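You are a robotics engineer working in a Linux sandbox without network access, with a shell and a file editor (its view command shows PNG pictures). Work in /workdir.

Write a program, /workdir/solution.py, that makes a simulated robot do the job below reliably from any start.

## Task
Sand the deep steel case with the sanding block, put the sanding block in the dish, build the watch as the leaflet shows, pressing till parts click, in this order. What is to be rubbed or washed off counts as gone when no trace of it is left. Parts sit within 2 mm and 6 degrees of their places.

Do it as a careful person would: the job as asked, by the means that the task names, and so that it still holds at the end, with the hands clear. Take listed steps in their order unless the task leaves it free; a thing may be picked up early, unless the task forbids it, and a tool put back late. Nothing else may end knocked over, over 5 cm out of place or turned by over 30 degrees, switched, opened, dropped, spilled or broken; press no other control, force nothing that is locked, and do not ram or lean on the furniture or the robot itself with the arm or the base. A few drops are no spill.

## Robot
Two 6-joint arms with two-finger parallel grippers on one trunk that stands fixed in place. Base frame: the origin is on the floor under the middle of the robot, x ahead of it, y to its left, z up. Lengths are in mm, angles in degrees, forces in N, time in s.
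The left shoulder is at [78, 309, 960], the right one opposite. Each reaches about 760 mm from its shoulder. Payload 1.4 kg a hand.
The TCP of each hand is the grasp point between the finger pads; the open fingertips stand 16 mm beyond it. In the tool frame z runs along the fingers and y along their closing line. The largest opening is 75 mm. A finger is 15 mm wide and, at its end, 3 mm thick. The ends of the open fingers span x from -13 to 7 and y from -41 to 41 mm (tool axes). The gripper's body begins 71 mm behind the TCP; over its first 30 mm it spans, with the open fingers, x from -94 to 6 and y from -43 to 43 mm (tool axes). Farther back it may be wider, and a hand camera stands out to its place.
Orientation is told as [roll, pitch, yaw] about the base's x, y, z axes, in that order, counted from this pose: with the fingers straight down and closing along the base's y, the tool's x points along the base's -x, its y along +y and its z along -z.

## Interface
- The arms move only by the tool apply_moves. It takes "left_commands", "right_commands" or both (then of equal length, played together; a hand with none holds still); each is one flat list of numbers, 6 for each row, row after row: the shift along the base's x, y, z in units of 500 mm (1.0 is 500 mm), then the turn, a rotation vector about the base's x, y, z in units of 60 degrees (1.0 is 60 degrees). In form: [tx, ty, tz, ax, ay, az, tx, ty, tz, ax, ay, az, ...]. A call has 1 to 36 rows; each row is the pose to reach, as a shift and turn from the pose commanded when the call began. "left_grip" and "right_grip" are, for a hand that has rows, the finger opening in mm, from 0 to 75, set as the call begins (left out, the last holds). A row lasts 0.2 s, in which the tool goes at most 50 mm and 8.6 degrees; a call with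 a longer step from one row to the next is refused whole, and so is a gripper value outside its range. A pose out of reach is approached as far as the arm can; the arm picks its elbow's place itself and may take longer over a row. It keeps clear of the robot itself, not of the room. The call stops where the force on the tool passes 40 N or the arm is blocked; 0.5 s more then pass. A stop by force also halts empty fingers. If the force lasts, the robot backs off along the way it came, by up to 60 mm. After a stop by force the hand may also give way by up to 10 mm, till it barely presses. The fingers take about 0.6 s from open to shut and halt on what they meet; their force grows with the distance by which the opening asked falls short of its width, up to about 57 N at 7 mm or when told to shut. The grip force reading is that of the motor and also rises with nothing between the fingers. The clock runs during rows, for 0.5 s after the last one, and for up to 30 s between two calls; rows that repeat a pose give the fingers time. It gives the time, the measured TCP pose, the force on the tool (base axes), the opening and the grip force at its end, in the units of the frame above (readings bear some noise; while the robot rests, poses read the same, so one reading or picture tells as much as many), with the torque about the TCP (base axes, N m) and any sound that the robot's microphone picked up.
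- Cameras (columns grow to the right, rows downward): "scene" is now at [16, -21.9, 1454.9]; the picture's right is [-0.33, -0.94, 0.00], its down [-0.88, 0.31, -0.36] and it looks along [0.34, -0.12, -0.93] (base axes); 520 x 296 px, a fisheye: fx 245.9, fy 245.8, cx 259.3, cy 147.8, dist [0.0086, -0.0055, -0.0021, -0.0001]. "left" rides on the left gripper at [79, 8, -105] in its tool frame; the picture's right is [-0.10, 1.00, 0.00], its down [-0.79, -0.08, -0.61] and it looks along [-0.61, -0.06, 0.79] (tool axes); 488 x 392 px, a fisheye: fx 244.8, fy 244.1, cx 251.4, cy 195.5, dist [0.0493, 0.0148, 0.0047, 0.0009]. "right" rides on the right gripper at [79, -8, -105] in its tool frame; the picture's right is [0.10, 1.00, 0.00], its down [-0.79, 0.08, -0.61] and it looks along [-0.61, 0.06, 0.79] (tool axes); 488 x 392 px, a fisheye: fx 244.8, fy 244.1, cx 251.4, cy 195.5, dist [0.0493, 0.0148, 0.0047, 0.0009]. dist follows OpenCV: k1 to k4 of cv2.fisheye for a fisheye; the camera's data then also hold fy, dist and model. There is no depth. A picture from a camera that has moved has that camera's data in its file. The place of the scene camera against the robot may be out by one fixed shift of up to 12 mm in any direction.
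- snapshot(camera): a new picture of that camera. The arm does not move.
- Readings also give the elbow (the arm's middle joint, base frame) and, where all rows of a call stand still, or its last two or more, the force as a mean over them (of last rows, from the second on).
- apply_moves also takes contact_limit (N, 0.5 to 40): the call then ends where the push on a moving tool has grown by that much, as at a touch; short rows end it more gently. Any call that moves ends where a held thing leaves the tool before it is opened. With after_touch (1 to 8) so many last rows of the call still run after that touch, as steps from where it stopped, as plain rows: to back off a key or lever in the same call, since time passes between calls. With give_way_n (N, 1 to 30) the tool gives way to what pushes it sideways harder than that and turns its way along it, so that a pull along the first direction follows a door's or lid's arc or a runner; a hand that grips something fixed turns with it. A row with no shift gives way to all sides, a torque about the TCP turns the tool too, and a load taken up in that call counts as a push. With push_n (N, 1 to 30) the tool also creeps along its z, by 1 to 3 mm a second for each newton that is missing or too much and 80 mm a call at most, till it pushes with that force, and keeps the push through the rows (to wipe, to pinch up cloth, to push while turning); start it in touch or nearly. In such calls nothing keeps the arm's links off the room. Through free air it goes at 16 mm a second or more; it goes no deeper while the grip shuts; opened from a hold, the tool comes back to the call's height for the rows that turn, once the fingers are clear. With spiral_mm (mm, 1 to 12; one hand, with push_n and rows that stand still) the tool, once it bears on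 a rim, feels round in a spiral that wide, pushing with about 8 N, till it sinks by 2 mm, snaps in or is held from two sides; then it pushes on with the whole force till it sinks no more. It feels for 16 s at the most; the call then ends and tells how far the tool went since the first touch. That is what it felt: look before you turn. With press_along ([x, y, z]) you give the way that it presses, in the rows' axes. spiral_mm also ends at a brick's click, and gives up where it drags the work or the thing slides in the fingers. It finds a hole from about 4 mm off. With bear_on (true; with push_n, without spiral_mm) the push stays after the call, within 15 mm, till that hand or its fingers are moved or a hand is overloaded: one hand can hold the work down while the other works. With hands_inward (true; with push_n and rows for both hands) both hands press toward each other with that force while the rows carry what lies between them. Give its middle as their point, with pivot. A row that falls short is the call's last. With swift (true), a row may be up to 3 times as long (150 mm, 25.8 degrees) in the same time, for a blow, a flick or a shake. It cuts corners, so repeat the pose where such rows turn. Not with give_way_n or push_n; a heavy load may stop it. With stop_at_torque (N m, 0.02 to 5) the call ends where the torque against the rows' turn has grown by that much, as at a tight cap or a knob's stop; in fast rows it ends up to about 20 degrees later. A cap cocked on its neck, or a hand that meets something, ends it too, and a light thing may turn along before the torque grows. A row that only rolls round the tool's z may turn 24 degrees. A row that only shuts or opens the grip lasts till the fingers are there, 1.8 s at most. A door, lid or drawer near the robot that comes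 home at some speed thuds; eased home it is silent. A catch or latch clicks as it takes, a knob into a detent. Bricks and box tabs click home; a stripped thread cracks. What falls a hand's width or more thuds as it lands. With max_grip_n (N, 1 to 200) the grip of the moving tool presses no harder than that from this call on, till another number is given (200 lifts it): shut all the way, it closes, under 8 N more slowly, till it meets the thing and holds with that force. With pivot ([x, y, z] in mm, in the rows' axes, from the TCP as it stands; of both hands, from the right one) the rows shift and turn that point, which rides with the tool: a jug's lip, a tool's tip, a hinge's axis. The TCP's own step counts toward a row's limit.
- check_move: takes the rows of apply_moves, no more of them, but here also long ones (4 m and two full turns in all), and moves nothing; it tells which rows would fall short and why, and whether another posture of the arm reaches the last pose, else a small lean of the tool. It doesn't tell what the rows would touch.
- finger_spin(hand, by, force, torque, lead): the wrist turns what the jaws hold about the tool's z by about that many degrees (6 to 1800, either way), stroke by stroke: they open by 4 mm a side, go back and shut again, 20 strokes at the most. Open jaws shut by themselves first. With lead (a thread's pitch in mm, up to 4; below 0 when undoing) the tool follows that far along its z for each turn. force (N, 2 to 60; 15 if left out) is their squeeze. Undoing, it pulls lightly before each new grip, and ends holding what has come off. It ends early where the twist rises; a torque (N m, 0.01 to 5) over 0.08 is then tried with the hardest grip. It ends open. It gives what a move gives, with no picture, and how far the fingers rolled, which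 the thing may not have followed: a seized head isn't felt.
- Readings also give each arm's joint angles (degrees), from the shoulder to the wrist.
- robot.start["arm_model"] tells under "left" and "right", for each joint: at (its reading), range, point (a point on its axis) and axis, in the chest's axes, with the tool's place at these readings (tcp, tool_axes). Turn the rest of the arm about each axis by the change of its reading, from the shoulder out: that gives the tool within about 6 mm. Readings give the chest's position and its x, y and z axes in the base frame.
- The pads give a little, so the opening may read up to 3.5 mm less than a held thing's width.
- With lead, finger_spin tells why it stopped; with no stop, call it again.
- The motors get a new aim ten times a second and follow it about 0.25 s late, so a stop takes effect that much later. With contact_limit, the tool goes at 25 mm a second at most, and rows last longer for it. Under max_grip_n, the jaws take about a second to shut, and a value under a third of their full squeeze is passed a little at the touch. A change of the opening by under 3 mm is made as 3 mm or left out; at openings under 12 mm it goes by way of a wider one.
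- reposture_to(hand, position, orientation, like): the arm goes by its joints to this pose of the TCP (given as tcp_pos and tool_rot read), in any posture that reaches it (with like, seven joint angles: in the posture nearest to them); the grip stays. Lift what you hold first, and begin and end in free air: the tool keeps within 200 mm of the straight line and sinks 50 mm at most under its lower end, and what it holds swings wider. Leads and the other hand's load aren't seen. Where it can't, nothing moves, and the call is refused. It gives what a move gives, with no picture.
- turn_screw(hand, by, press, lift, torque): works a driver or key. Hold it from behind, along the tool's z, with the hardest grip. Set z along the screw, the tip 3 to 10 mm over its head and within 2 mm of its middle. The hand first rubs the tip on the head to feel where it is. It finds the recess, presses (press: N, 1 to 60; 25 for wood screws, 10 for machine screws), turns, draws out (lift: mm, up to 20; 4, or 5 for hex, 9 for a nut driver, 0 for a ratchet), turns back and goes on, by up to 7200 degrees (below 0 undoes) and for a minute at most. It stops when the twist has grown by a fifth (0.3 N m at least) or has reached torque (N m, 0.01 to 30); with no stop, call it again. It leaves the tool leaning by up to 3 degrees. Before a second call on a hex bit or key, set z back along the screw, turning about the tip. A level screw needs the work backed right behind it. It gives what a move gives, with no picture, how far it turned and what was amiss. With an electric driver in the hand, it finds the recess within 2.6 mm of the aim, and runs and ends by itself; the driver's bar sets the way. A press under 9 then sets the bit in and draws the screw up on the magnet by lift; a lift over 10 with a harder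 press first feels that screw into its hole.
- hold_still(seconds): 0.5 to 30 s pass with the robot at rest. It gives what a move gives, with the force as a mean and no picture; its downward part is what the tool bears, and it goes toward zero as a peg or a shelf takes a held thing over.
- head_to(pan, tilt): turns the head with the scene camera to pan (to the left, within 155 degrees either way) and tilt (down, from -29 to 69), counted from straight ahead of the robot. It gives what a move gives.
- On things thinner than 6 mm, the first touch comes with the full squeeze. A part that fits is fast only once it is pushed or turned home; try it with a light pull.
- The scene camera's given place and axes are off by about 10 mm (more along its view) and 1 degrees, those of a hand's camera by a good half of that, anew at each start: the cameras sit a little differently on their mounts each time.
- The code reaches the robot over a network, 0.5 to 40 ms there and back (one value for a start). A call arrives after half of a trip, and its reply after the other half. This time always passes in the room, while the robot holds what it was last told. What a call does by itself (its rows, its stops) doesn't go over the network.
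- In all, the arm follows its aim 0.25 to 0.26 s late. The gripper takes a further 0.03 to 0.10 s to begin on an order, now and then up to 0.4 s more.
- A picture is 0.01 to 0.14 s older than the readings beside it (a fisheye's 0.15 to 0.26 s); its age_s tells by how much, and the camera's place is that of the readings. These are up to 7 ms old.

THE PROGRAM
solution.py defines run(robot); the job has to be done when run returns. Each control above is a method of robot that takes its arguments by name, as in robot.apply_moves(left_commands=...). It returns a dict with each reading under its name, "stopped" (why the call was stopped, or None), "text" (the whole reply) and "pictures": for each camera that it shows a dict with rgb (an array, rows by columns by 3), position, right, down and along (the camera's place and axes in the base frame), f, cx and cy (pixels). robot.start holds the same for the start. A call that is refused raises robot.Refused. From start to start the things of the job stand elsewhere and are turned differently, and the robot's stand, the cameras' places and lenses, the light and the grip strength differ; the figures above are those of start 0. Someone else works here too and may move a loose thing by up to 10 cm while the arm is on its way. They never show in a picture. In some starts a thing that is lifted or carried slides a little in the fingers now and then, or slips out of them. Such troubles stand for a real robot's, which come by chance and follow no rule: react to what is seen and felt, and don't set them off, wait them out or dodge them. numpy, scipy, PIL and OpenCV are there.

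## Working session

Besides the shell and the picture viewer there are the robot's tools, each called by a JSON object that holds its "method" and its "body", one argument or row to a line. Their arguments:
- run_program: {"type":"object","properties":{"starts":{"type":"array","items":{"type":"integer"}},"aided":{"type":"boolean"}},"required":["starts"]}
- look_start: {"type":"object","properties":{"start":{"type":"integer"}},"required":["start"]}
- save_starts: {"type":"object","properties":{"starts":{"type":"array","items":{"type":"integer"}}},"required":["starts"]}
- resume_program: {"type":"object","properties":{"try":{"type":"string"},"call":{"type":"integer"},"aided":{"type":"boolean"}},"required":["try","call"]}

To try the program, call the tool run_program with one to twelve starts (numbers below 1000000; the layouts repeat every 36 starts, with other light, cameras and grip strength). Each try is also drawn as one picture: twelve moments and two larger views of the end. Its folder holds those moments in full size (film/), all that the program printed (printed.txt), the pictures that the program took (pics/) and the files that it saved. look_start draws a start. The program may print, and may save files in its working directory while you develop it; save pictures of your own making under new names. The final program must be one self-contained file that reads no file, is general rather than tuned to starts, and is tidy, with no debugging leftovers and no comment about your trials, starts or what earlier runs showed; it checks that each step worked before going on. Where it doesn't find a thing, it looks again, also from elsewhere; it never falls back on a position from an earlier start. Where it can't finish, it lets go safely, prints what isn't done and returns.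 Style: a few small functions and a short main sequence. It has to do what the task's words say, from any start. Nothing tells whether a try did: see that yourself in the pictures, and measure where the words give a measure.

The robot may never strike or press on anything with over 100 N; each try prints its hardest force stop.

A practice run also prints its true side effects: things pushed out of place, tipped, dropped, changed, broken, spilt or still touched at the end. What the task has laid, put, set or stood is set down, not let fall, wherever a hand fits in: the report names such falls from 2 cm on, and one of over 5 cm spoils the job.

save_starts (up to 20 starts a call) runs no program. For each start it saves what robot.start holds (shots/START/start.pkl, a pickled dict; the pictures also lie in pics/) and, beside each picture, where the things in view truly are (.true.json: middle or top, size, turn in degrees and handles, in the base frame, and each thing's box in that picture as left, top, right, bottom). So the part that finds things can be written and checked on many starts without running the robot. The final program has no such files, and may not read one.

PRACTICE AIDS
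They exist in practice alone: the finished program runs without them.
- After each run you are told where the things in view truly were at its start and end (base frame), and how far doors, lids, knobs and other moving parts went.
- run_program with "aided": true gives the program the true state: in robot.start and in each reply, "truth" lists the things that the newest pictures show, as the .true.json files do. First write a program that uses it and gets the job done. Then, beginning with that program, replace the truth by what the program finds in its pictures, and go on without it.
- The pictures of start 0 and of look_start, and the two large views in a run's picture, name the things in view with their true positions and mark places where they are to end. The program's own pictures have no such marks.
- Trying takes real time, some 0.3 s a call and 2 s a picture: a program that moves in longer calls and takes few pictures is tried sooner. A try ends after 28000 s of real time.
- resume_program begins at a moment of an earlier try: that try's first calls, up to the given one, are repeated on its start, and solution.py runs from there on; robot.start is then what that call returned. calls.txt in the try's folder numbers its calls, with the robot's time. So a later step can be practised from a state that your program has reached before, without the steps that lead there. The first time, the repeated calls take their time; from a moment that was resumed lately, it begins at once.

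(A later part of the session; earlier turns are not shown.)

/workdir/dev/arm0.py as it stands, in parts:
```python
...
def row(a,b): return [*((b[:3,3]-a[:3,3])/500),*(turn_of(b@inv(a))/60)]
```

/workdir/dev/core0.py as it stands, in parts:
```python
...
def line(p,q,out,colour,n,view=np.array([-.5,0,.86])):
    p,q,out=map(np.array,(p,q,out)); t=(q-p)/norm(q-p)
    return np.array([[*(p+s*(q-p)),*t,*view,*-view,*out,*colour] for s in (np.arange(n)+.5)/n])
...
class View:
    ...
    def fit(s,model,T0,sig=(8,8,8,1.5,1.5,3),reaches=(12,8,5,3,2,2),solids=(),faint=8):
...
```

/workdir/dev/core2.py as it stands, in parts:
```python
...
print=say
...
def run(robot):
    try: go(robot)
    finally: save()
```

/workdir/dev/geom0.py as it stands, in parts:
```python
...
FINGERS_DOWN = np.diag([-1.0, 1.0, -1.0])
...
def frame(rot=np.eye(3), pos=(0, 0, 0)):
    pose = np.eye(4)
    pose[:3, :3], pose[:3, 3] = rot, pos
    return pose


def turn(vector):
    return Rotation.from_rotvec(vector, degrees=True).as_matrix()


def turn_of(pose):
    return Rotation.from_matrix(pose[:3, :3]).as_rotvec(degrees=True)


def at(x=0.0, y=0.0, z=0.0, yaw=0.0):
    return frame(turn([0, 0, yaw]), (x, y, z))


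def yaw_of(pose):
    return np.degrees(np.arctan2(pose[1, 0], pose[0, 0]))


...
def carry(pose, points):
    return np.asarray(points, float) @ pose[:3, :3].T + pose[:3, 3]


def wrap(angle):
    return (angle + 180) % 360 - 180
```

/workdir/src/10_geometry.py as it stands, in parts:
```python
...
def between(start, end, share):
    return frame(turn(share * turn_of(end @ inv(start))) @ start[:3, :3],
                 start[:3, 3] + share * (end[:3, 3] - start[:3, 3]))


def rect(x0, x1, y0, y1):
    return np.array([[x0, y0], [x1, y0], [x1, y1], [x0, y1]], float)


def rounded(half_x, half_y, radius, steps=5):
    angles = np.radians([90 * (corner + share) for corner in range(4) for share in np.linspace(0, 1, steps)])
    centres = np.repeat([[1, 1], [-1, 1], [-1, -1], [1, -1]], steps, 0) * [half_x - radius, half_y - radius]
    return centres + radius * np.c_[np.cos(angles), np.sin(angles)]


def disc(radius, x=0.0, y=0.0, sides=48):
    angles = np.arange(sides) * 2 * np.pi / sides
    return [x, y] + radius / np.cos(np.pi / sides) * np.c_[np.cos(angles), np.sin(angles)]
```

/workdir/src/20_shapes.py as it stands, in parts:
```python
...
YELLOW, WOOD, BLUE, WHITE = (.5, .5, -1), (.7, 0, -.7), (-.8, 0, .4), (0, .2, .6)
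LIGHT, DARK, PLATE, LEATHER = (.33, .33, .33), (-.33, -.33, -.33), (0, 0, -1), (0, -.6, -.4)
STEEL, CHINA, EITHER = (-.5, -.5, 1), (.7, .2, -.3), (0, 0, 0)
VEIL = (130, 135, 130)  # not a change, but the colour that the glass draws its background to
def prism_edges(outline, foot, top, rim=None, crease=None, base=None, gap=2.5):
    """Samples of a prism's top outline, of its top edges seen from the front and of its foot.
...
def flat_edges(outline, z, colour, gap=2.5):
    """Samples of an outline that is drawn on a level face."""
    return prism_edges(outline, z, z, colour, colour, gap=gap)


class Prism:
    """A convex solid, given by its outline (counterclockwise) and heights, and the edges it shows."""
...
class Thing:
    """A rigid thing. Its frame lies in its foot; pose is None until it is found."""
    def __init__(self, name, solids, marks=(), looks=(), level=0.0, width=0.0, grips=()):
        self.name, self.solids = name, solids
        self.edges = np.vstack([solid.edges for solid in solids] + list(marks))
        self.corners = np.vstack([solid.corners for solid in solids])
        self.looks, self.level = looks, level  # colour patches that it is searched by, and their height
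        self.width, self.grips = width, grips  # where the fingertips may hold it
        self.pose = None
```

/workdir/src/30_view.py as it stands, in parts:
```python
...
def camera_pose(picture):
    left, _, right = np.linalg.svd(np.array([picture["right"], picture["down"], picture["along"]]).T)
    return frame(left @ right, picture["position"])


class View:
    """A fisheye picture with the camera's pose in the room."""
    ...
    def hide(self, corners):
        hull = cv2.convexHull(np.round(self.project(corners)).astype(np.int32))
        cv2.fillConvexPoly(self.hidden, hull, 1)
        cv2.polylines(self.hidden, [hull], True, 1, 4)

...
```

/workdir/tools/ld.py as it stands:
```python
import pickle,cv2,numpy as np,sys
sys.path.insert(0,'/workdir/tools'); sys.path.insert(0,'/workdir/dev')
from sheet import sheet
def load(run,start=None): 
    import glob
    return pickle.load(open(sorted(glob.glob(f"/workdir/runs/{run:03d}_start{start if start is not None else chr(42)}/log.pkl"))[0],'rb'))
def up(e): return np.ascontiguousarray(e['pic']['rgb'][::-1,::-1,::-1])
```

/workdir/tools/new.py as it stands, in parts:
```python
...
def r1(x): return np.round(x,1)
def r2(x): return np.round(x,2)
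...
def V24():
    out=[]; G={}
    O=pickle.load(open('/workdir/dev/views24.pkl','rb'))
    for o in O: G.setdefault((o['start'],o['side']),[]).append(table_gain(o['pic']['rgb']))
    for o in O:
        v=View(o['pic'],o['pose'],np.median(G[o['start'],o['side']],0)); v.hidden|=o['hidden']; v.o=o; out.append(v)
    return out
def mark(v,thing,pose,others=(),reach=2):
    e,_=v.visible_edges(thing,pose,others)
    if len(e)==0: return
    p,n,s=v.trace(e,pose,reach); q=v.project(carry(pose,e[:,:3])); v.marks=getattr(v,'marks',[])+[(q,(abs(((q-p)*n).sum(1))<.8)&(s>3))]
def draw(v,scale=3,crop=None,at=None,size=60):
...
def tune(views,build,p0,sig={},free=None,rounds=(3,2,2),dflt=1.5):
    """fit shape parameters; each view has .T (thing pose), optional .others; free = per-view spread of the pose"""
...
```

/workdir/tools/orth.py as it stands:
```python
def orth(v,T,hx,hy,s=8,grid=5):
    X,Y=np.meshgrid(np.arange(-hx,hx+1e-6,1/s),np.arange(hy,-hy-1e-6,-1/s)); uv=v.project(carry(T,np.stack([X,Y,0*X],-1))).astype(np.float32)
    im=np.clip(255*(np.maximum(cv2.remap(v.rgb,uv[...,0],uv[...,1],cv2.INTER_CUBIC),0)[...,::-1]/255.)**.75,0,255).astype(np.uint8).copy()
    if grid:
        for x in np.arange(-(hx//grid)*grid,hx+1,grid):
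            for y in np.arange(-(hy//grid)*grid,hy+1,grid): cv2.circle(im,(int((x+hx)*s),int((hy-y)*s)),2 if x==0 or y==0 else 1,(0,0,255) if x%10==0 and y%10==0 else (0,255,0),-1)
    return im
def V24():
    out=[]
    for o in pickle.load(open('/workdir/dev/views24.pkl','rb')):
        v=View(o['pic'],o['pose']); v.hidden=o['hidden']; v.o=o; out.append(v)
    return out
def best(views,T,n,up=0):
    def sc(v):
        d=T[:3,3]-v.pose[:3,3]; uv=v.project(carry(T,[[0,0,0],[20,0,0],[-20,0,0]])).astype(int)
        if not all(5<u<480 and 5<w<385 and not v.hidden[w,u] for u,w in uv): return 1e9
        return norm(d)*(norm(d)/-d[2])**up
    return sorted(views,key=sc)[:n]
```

View /workdir/v/a.png

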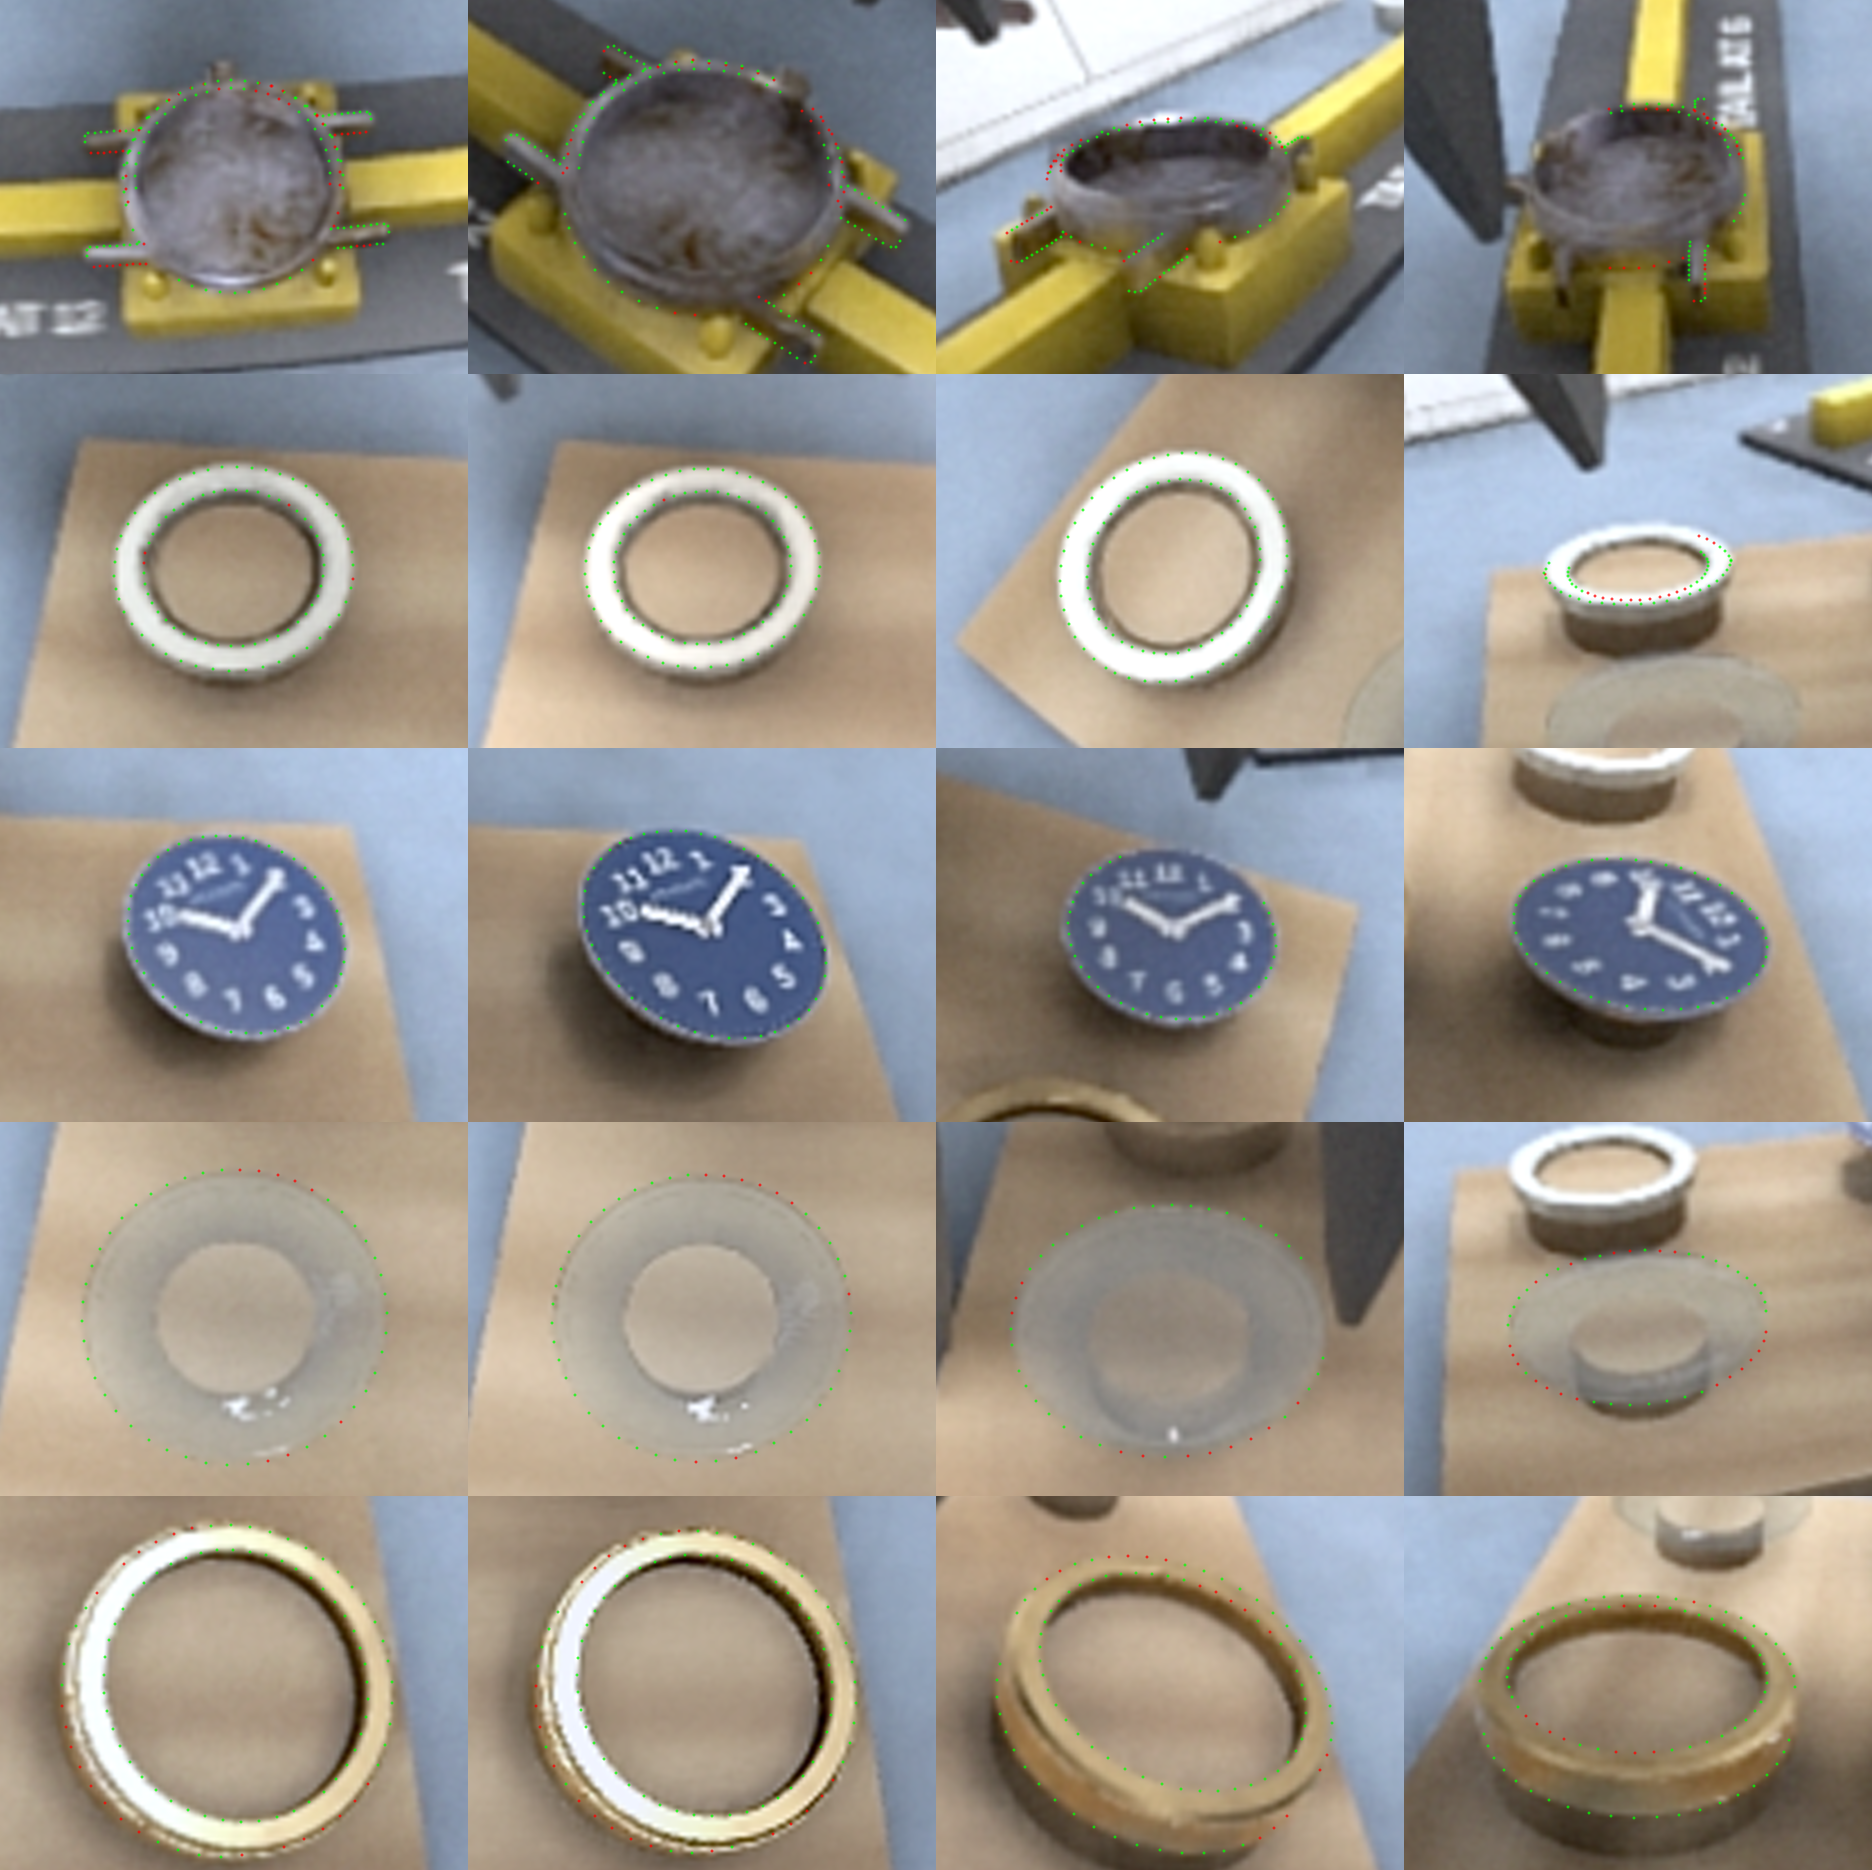

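```bash
cd /workdir
cat > src/25_things.py <<'EOF'

RIM = 11.5  # the case's height
PEDESTAL = 17.0
PLACES = {"movement ring": (-35, 28, 16), "dial": (35, 28, 9), "glass": (-35, -28, 11), "bezel": (35, -28, 21)}


def round_grips(height):
    return [at(z=height, yaw=yaw) for yaw in range(0, 360, 15)]


def side_grips(height, places):
    return [at(x, 0, height, yaw) for x in places for yaw in (0, 180)]


def mirrored(half):
    return np.array([(x, -y) for x, y in half] + [(x, y) for x, y in half[::-1] if y], float)


def make_fixtures():
    """The holder has the case's middle as its origin; x points to the crown and y to twelve o'clock."""
    holder = Thing("holder", [
        Prism(rect(-32.2, 30.4, -144.1, 104.5), 0, 6.8, PLATE, LIGHT, gap=4),
        Prism(rect(-24.8, 24.8, -22.7, 22.7), 6.8, 21.4, YELLOW, LIGHT, YELLOW),
        Prism(rect(-5.4, 5.4, -138.1, 98.2), 6.8, 21.6, YELLOW, LIGHT),
        *(Prism(disc(2.6, x, y, 8), 21.4, 28.5) for x in (-17.5, 17.5) for y in (-16.5, 16.5))])
    lugs = [Prism(rect(*sorted((11.1 * x, 13.6 * x)), *sorted((15 * y, 29.4 * y))), .7, 5.6, EITHER, None, EITHER,
                  gap=1.3) for x in (1, -1) for y in (1, -1)]
    case = Thing("case", [Prism(disc(21.55), 2.5, 9.5, STEEL, None, STEEL), Prism(disc(20.9), 9.5, 10.8, EITHER),
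                          Prism(rect(21, 27, -2.5, 2.5), 2, 7), *lugs])
    board = Thing("parts board", [Prism(rect(-67.6, 67.6, -60, 60), 0, 7.6, WOOD, LIGHT, gap=3),
                                  *(Prism(disc(r, x, y, 16), 7.6, PEDESTAL) for x, y, r in PLACES.values())])
    rest = Thing("strap rest", [Prism(rect(-59.7, 59.7, -44.7, 44.7), 0, 8.5, WOOD, LIGHT, gap=3),
                                Prism(rect(-38, 38, -38, 38), 8.5, 17)])
    walls = [rect(-45, 45, y, y + 4) for y in (-40, 36)] + [rect(x, x + 4, -40, 40) for x in (-45, 41)]
    dish = Thing("dish", [Prism(rounded(44, 39, 17), 0, 4), *(Prism(wall, 4, 14) for wall in walls)],
                 [prism_edges(rounded(44.8, 39.4, 17), 0, 15.4, CHINA)])
    leaflet = Thing("leaflet", [Prism(rect(z / 2.3, 200, -225, 225), z, z + 20) for z in range(0, 270, 20)])
    return holder, case, board, rest, dish, leaflet


def make_parts():
    """A strap has the end that goes between the lugs as its origin, and x along it."""
    block = Thing("sanding block", [Prism(rect(-21.3, 21.3, -12.3, 12.3), 0, 22, PLATE)],
                  [flat_edges(rect(-17.3, 17.3, -6.8, 6.8), 22, YELLOW, 1.5)], width=25, grips=side_grips(6, [0]))
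    ring = Thing("movement ring", [Prism(disc(18.7), 0, 4.1, WHITE, WHITE)],
                 [flat_edges(disc(14.35)[::-1], 4.1, WHITE)], width=37, grips=round_grips(.8))
    dial = Thing("dial", [Prism(disc(18.05), 5.2, 6.35, BLUE, BLUE), Prism(disc(13, sides=16), 0, 5.2)],
                 width=36.5, grips=round_grips(2.8))
    glass = Thing("glass", [Prism(disc(20.35), 1.4, 3.7, VEIL, None, VEIL)], width=39.5, grips=round_grips(.3))
    bezel = Thing("bezel", [Prism(disc(22.7), 0, 6.3, EITHER)], [flat_edges(disc(18.75)[::-1], 6.8, GOLD)],
                  width=46, grips=round_grips(2.2))
    buckle = Thing("buckle strap", [Prism(mirrored([(0, 10), (70, 9)]), 0, 3.6, LEATHER, None, LEATHER, gap=2),
                                    Prism(rect(70, 85, -12, 12), 1, 3)],
                   width=20, grips=side_grips(-.5, [27, 37, 46]))
    tail = Thing("tail strap", [Prism(mirrored([(0, 10), (100.5, 9.3), (106.5, 7.7), (111.5, 4.5), (113.5, 0)]),
                                      0, 3.6, LEATHER, None, LEATHER, gap=2)],
                 width=20, grips=side_grips(-.5, [27, 40, 55]))
    return block, ring, dial, glass, bezel, buckle, tail

EOF
sed -i 's/^STEEL, CHINA, EITHER = .*/STEEL, CHINA, GOLD, EITHER = (-.5, -.5, 1), (.7, .2, -.3), (.6, .4, -.2), (0, 0, 0)/' src/20_shapes.py
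cat > src/40_arm.py <<'EOF'

# ------------------------------------------------------------------ the arms

JOINTS = [0, 1, 3, 4, 5, 6]  # the third reading is no joint on these arms
STIFFNESS = np.array([80, 80, 80, 10, 10, 10.0])  # N m a radian
RUN_UP = np.array([.9, 1.6, .9, -2.5, .9, .9])  # every joint comes to an exact pose this way, so its lag repeats


def fingertips(yaw, lean):
    """The tool's pose with its fingertips' lowest corner at the origin; lean points them away from the camera."""
    corner, inset = np.interp(lean, [-8, 8], [-5.5, 6.5]), np.interp(lean, [-25, -8, 8, 30], [-1, -3, 3, 1.5])
    tool = frame(turn([0, -lean, 0]) @ FINGERS_DOWN) @ at(-corner, 0, -16)
    return at(yaw=yaw) @ at(-inset) @ tool


def finger_outline(width):
    """The fingers' outline as the hand camera sees it, in the tool's frame."""
    rows, sight = [], np.array([-.5, 0, .86])
    lines = (((6.5, 2.62, 16), (6.5, 7.39, -10.86), (0, 1, 0), 12), ((6.5, .3, 16), (6.5, 2.3, 16), (0, 0, 1), 4),
             ((6.5, 7.39, -10.86), (6.65, 15.12, -30), (0, 1, 0), 20), ((6.5, 0, 16), (-5.57, 0, 16), (0, -1, 0), 5),
             ((-5.57, 0, 16), (-30, .68, -12), (0, -1, 0), 20))
    for side in ([1, 1, 1], [1, -1, 1]):
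        for start, end, out, count in lines:
            start, end = (np.add(point, [0, width / 2, 0]) * side for point in (start, end))
            rows += [[*(start + share * (end - start)), *(end - start) / norm(end - start), *sight, *-sight,
                      *np.multiply(out, side), *DARK] for share in (np.arange(count) + .5) / count]
    return Thing("fingers", [], [np.array(rows)])


def hand_hulls(width):
    """Corners of the convex pieces of the hand: two for each finger, the body and the camera."""
    tip = [(x, y, 16) for x in (6.5, -5.6) for y in (0, 2.6)]
    middle = [(x, y, -11) for x in (6.5, -30) for y in (0, 7.4)]
    root = [(7, 0, -56), (7, 27, -56), (-60, 0, -40), (-60, 20, -50)]
    fingers = [np.add(piece, [0, width / 2, 0]) * [1, side, 1]
               for side in (1, -1) for piece in (tip + middle, middle + root)]
    body = [(x, y, z) for x in (-94, -45, 8) for y in (-66, 0, 66) for z in (-60, -100)]
    camera = [(x, y, z) for x in (65, 101) for y in (-28, 28) for z in (-92, -125)]
    return [*fingers, np.array(body, float), np.array(camera, float)]


class Chain:
    """An arm's kinematics; each method takes any number of poses at once."""

    def __init__(self, model, chest):
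        self.home, self.limits = np.array(model["at"])[JOINTS], np.array(model["range"])[JOINTS]
        self.axes = np.array(model["axis"])[JOINTS]
        self.axes /= norm(self.axes, axis=1)[:, None]
        self.points = np.array(model["point"])[JOINTS] + chest
        left, _, right = np.linalg.svd(np.array(model["tool_axes"]).T)
        self.tool = frame(left @ right, np.add(model["tcp"], chest))

    def forward(self, angles):
        """The tool's pose and how it changes with each joint (mm and degrees a degree)."""
        pose = np.broadcast_to(np.eye(4), (*angles.shape[:-1], 4, 4))
        axes, points = [], []
        for k, (axis, point) in enumerate(zip(self.axes, self.points)):
            axes.append(pose[..., :3, :3] @ axis)
            points.append(pose[..., :3, :3] @ point + pose[..., :3, 3])
            cross = np.zeros((4, 4))
            cross[:3, :3], cross[:3, 3] = np.cross(np.eye(3), axis), np.cross(point, axis)
            angle = np.radians(angles[..., k] - self.home[k])[..., None, None]
            pose = pose @ (np.eye(4) + np.sin(angle) * cross + (1 - np.cos(angle)) * cross @ cross)
        pose = pose @ self.tool
        rates = [np.concatenate([np.radians(np.cross(axis, pose[..., :3, 3] - point)), axis], -1)
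                 for axis, point in zip(axes, points)]
        return pose, np.stack(rates, -1)

    def bearing(self, pose):
        return np.degrees(np.arctan2(pose[..., 1, 3] - self.points[0, 1], pose[..., 0, 3] - self.points[0, 0]))

    def solve(self, pose):
        """Joint angles for a pose, and the degrees to the nearest limit (below 0 when out of reach)."""
        swing = self.bearing(pose) - self.bearing(self.tool)
        angles = np.broadcast_to([0, 50, 60, 60, 90, 0.0], (*pose.shape[:-2], 6)).copy()
        angles[..., 0] = wrap(self.home[0] + swing * self.axes[0, 2])
        angles[..., 5] = wrap(self.home[5] + (yaw_of(pose) - yaw_of(self.tool) - swing) * self.axes[5, 2])
        for _ in range(14):
            now, rates = self.forward(angles)
            miss = np.concatenate([pose[..., :3, 3] - now[..., :3, 3], turn_of(pose @ inv(now))], -1)
            step = np.linalg.solve(rates + 1e-9 * np.eye(6), miss[..., None])[..., 0]
            angles += step * 20 / np.maximum(abs(step).max(-1, keepdims=True), 20)
        room = np.minimum(angles - self.limits[:, 0] - [0, 0, 10, 0, 0, 0], self.limits[:, 1] - angles).min(-1)
        return angles, np.where(abs(miss).max(-1) < .05, room, -90)


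class Arm:
    """One arm. Its readings are off by `error`, which each look at a known thing corrects."""

    def __init__(self, robot, side):
        self.robot, self.side = robot, side
        self.chain = Chain(robot.start["arm_model"][side], np.array(robot.start["chest position"]))
        self.error, self.balance, self.heard = np.eye(4), 1.0, ""
        self.load = self.held = None  # the thing in the fingers, and its pose in the tool's frame
        self.note(robot.start)
        self.aim = self.read
        self.mount = self.find_mount(robot.start["pictures"][side])

    def find_mount(self, picture):
        """Where the camera truly sits on the hand, from the outline of the fingers."""
        given = inv(self.read) @ camera_pose(picture)
        view, fingers = View(picture, given), finger_outline(self.width)
        fits = [view.fit(fingers, at(*shift), (4, 4, 4, .5, .5, .5), (16, 12, 8, 5, 3, 2))
                for shift in (np.zeros(3), *6 * np.eye(3), *-6 * np.eye(3))]
        return inv(max(fits, key=lambda fit: fit[1])[0]) @ given

    def note(self, reply):
        rot = Rotation.from_euler("xyz", reply[self.side + "_tool_rot"], degrees=True).as_matrix()
        self.read = frame(rot @ FINGERS_DOWN, reply[self.side + "_tcp_pos"])
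        self.width = reply[self.side + "_grip_width"]
        self.heard += "".join(line for line in reply["text"].splitlines() if line.startswith("heard"))
        if self.load:
            self.load.pose = self.pose @ self.held

    @property
    def pose(self):
        return self.error @ self.read

    def play(self, aims, opening=None, **options):
        """Commands these poses (in the motors' own frame) one a row; tells whether all were run."""
        if opening is not None:
            options[self.side + "_grip"] = float(np.clip(opening, 0, 75))
        for first in range(0, len(aims), 36):
            rows = aims[first:first + 36]
            options[self.side + "_commands"] = [
                float(number) for aim in rows
                for number in (*(aim[:3, 3] - self.aim[:3, 3]) / 500, *turn_of(aim @ inv(self.aim)) / 60)]
            reply = self.robot.apply_moves(**options)
            self.note(reply)
            if reply["stopped"] or "out of reach" in reply["text"]:
                self.aim = self.read
                return False
            self.aim = rows[-1]
        return True

    def glide(self, aim, step=15, rests=1, **options):
        """Goes straight to an aim, at about so many mm a row."""
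        rows = int(max(norm(aim[:3, 3] - self.aim[:3, 3]) / step, norm(turn_of(aim @ inv(self.aim))) / 6)) + 1
        return self.play([between(self.aim, aim, (k + 1) / rows) for k in range(rows)] + [aim] * rests, **options)

    def shift(self, by, step=15, **options):
        return self.glide(at(*self.error[:3, :3].T @ by) @ self.aim, step, **options)

    def grip(self, opening, rows=4, **options):
        return self.play([self.aim] * rows, opening, **options)

    def joints(self, pose):
        return self.chain.solve(inv(self.error) @ pose)

    def run_up(self, pose, share=1.0):
        """Goes to where the run-up to a pose begins, or to that share of it."""
        return self.glide(self.chain.forward(self.joints(pose)[0] - share * RUN_UP)[0], 8)

    def arrive(self, pose):
        """Ends a run-up on the pose, making up for the lag that the joints show."""
        angles, rates = self.joints(pose)[0], self.chain.forward(self.chain.solve(self.read)[0])[1]
        angles += np.linalg.pinv(rates[:3]) @ (self.aim[:3, 3] - self.read[:3, 3])
        return self.glide(self.chain.forward(angles)[0], 3)

    def straining(self, pose, force, point):
        """The aim at which the soft joints, held at pose, put just this force on a point."""
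        angles = self.joints(pose)[0]
        rates = self.chain.forward(angles)[1]
        torques = np.degrees(force @ rates[..., :3, :]) + np.cross(point - pose[:3, 3], force) @ rates[..., 3:, :]
        return self.chain.forward(angles + np.degrees(torques / 1000 / STIFFNESS))[0]

    def look(self):
        picture = self.robot.snapshot(camera=self.side)["pictures"][self.side]
        view = View(picture, self.pose @ self.mount, self.balance)
        for hull in hand_hulls(self.width)[:-1]:
            view.hide(carry(self.pose, hull))
        return view

    def anchor(self, view, seen, known):
        """Corrects the arm's readings by a thing that is known to be elsewhere than it was seen."""
        change = known @ inv(seen)
        self.error, view.pose = change @ self.error, change @ view.pose
        if self.load:
            self.load.pose = self.pose @ self.held

EOF
sed -i 's/        self.corners = np.vstack(\[solid.corners for solid in solids\])/        self.corners = np.reshape([corner for solid in solids for corner in solid.corners], (-1, 3))/' src/20_shapes.py
cat > /tmp/b.py <<'EOF'
exec(open('/workdir/tools/new.py').read())
import time
class R: pass
for s in (24,3,7):
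    r=R(); r.start=pickle.load(open(f'/workdir/shots/{s}/start.pkl','rb'))
    for side in('left','right'):
        t=time.time(); a=Arm(r,side); print(side,r2(time.time()-t),r1(a.mount[:3,3]),r1(a.chain.solve(a.read)[0]),r.start[side+'_joint angles'])
        y=300 if side=='left' else -300
        P=np.array([at(60+rr,y,775)@fingertips(az,p) for p in (-20,0,10,20,30,39) for az in(0,45,90,110) for rr in range(150,720,4)]); t=time.time()
        q,room=a.chain.solve(P); ok=(room>3).reshape(6,4,-1)
    print(len(P),time.time()-t); print([[ (150+4*int(np.flatnonzero(o).min()),150+4*int(np.flatnonzero(o).max()),int(np.ptp(np.flatnonzero(o))+1-o.sum())) if o.any() else None for o in row] for row in ok])
print(r2(carry(fingertips(0,30),[[6.5,0,16],[-5.5,0,16],[79,0,-105]])),r2(carry(fingertips(0,-20),[[6.5,0,16],[-5.5,0,16]])))
EOF
python /tmp/b.py
```

```text
left 0.34 [ 78.6   5.8 -97.7] [16.6 14.  90.  76.  89.9 16.6] [16.6, 14.0, 0.0, 89.9, 76.1, 89.8, 16.6]
right 0.15 [  82.9   -6.3 -105.8] [47.1 23.1 77.9 78.8 89.8 47. ] [47.1, 23.1, 0.0, 77.7, 79.0, 89.8, 47.0]
3432 0.15487432479858398
[[(150, 386, 0), (150, 426, 0), (150, 518, 0), (150, 562, 0)], [(150, 486, 0), (150, 498, 0), (150, 526, 0), (150, 542, 0)], [(150, 526, 0), (150, 526, 0), (150, 530, 0), (150, 530, 0)], [(150, 570, 0), (150, 558, 0), (150, 526, 0), (246, 510, 0)], [(186, 618, 0), (150, 590, 0), (150, 522, 0), None], [(234, 654, 0), (158, 618, 0), (214, 514, 0), None]]
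left 0.15 [ 71.2   3.3 -97.6] [-37.2   4.6  91.   83.9  90.6 -37.2] [-37.2, 4.6, 0.0, 91.0, 83.9, 90.7, -37.2]
right 0.14 [  85.7   -8.7 -105.5] [41.4 11.5 87.7 80.6 89.6 41.4] [41.5, 11.5, 0.0, 87.6, 80.7, 89.7, 41.5]
3432 0.15630197525024414
[[(150, 386, 0), (150, 426, 0), (150, 518, 0), (150, 562, 0)], [(150, 486, 0), (150, 498, 0), (150, 526, 0), (150, 542, 0)], [(150, 526, 0), (150, 526, 0), (150, 530, 0), (150, 530, 0)], [(150, 570, 0), (150, 558, 0), (150, 526, 0), (250, 510, 0)], [(186, 618, 0), (150, 590, 0), (150, 522, 0), None], [(234, 654, 0), (158, 618, 0), (214, 514, 0), None]]
left 0.13 [  86.6    8.1 -104.6] [43.8 16.7 79.6 83.4 89.6 43.8] [43.8, 16.7, 0.0, 79.5, 83.4, 89.6, 43.7]
right 0.15 [  85.6  -12.8 -115.7] [11.6  7.  98.1 74.8 89.7 11.7] [11.5, 7.0, 0.0, 98.1, 74.8, 89.7, 11.6]
3432 0.16154122352600098
[[(150, 386, 0), (150, 426, 0), (150, 518, 0), (150, 562, 0)], [(150, 486, 0), (150, 498, 0), (150, 526, 0), (150, 542, 0)], [(150, 526, 0), (150, 526, 0), (150, 530, 0), (150, 530, 0)], [(150, 570, 0), (150, 558, 0), (150, 526, 0), (246, 510, 0)], [(182, 618, 0), (150, 590, 0), (150, 522, 0), None], [(234, 654, 0), (158, 618, 0), (214, 514, 0), None]]
[[  -1.5     0.      0.  ]
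 [   8.89    0.      6.  ]
 [-124.79    0.     68.54]] [[-9.69  0.    4.1 ]
 [ 1.59  0.    0.  ]]
```

```bash
cd /workdir; ls; ls src dev tools
```

```text
dev
pics
runs
shots
solution.py
src
start0
tools
v
dev:
an1.py
an2.py
arm0.py
ba.py
ba2.py
ba4.pkl
board4.pkl
cal1.py
cal2.py
cal3.py
cal4.py
cal5.py
cam.py
core0.py
core1.py
core2.py
e1.py
e10.py
e11.py
e2.py
e3.py
e4.py
e5.py
e6.py
e7.py
e8.py
e9.py
fing4.pkl
geom0.py
holder4.pkl
kin.py
lib0.py
ortho.py
rust.py
views24.pkl
vis.py

src:
10_geometry.py
20_shapes.py
25_things.py
30_view.py
40_arm.py

tools:
env.py
ld.py
new.py
orth.py
sheet.py
show.py
```

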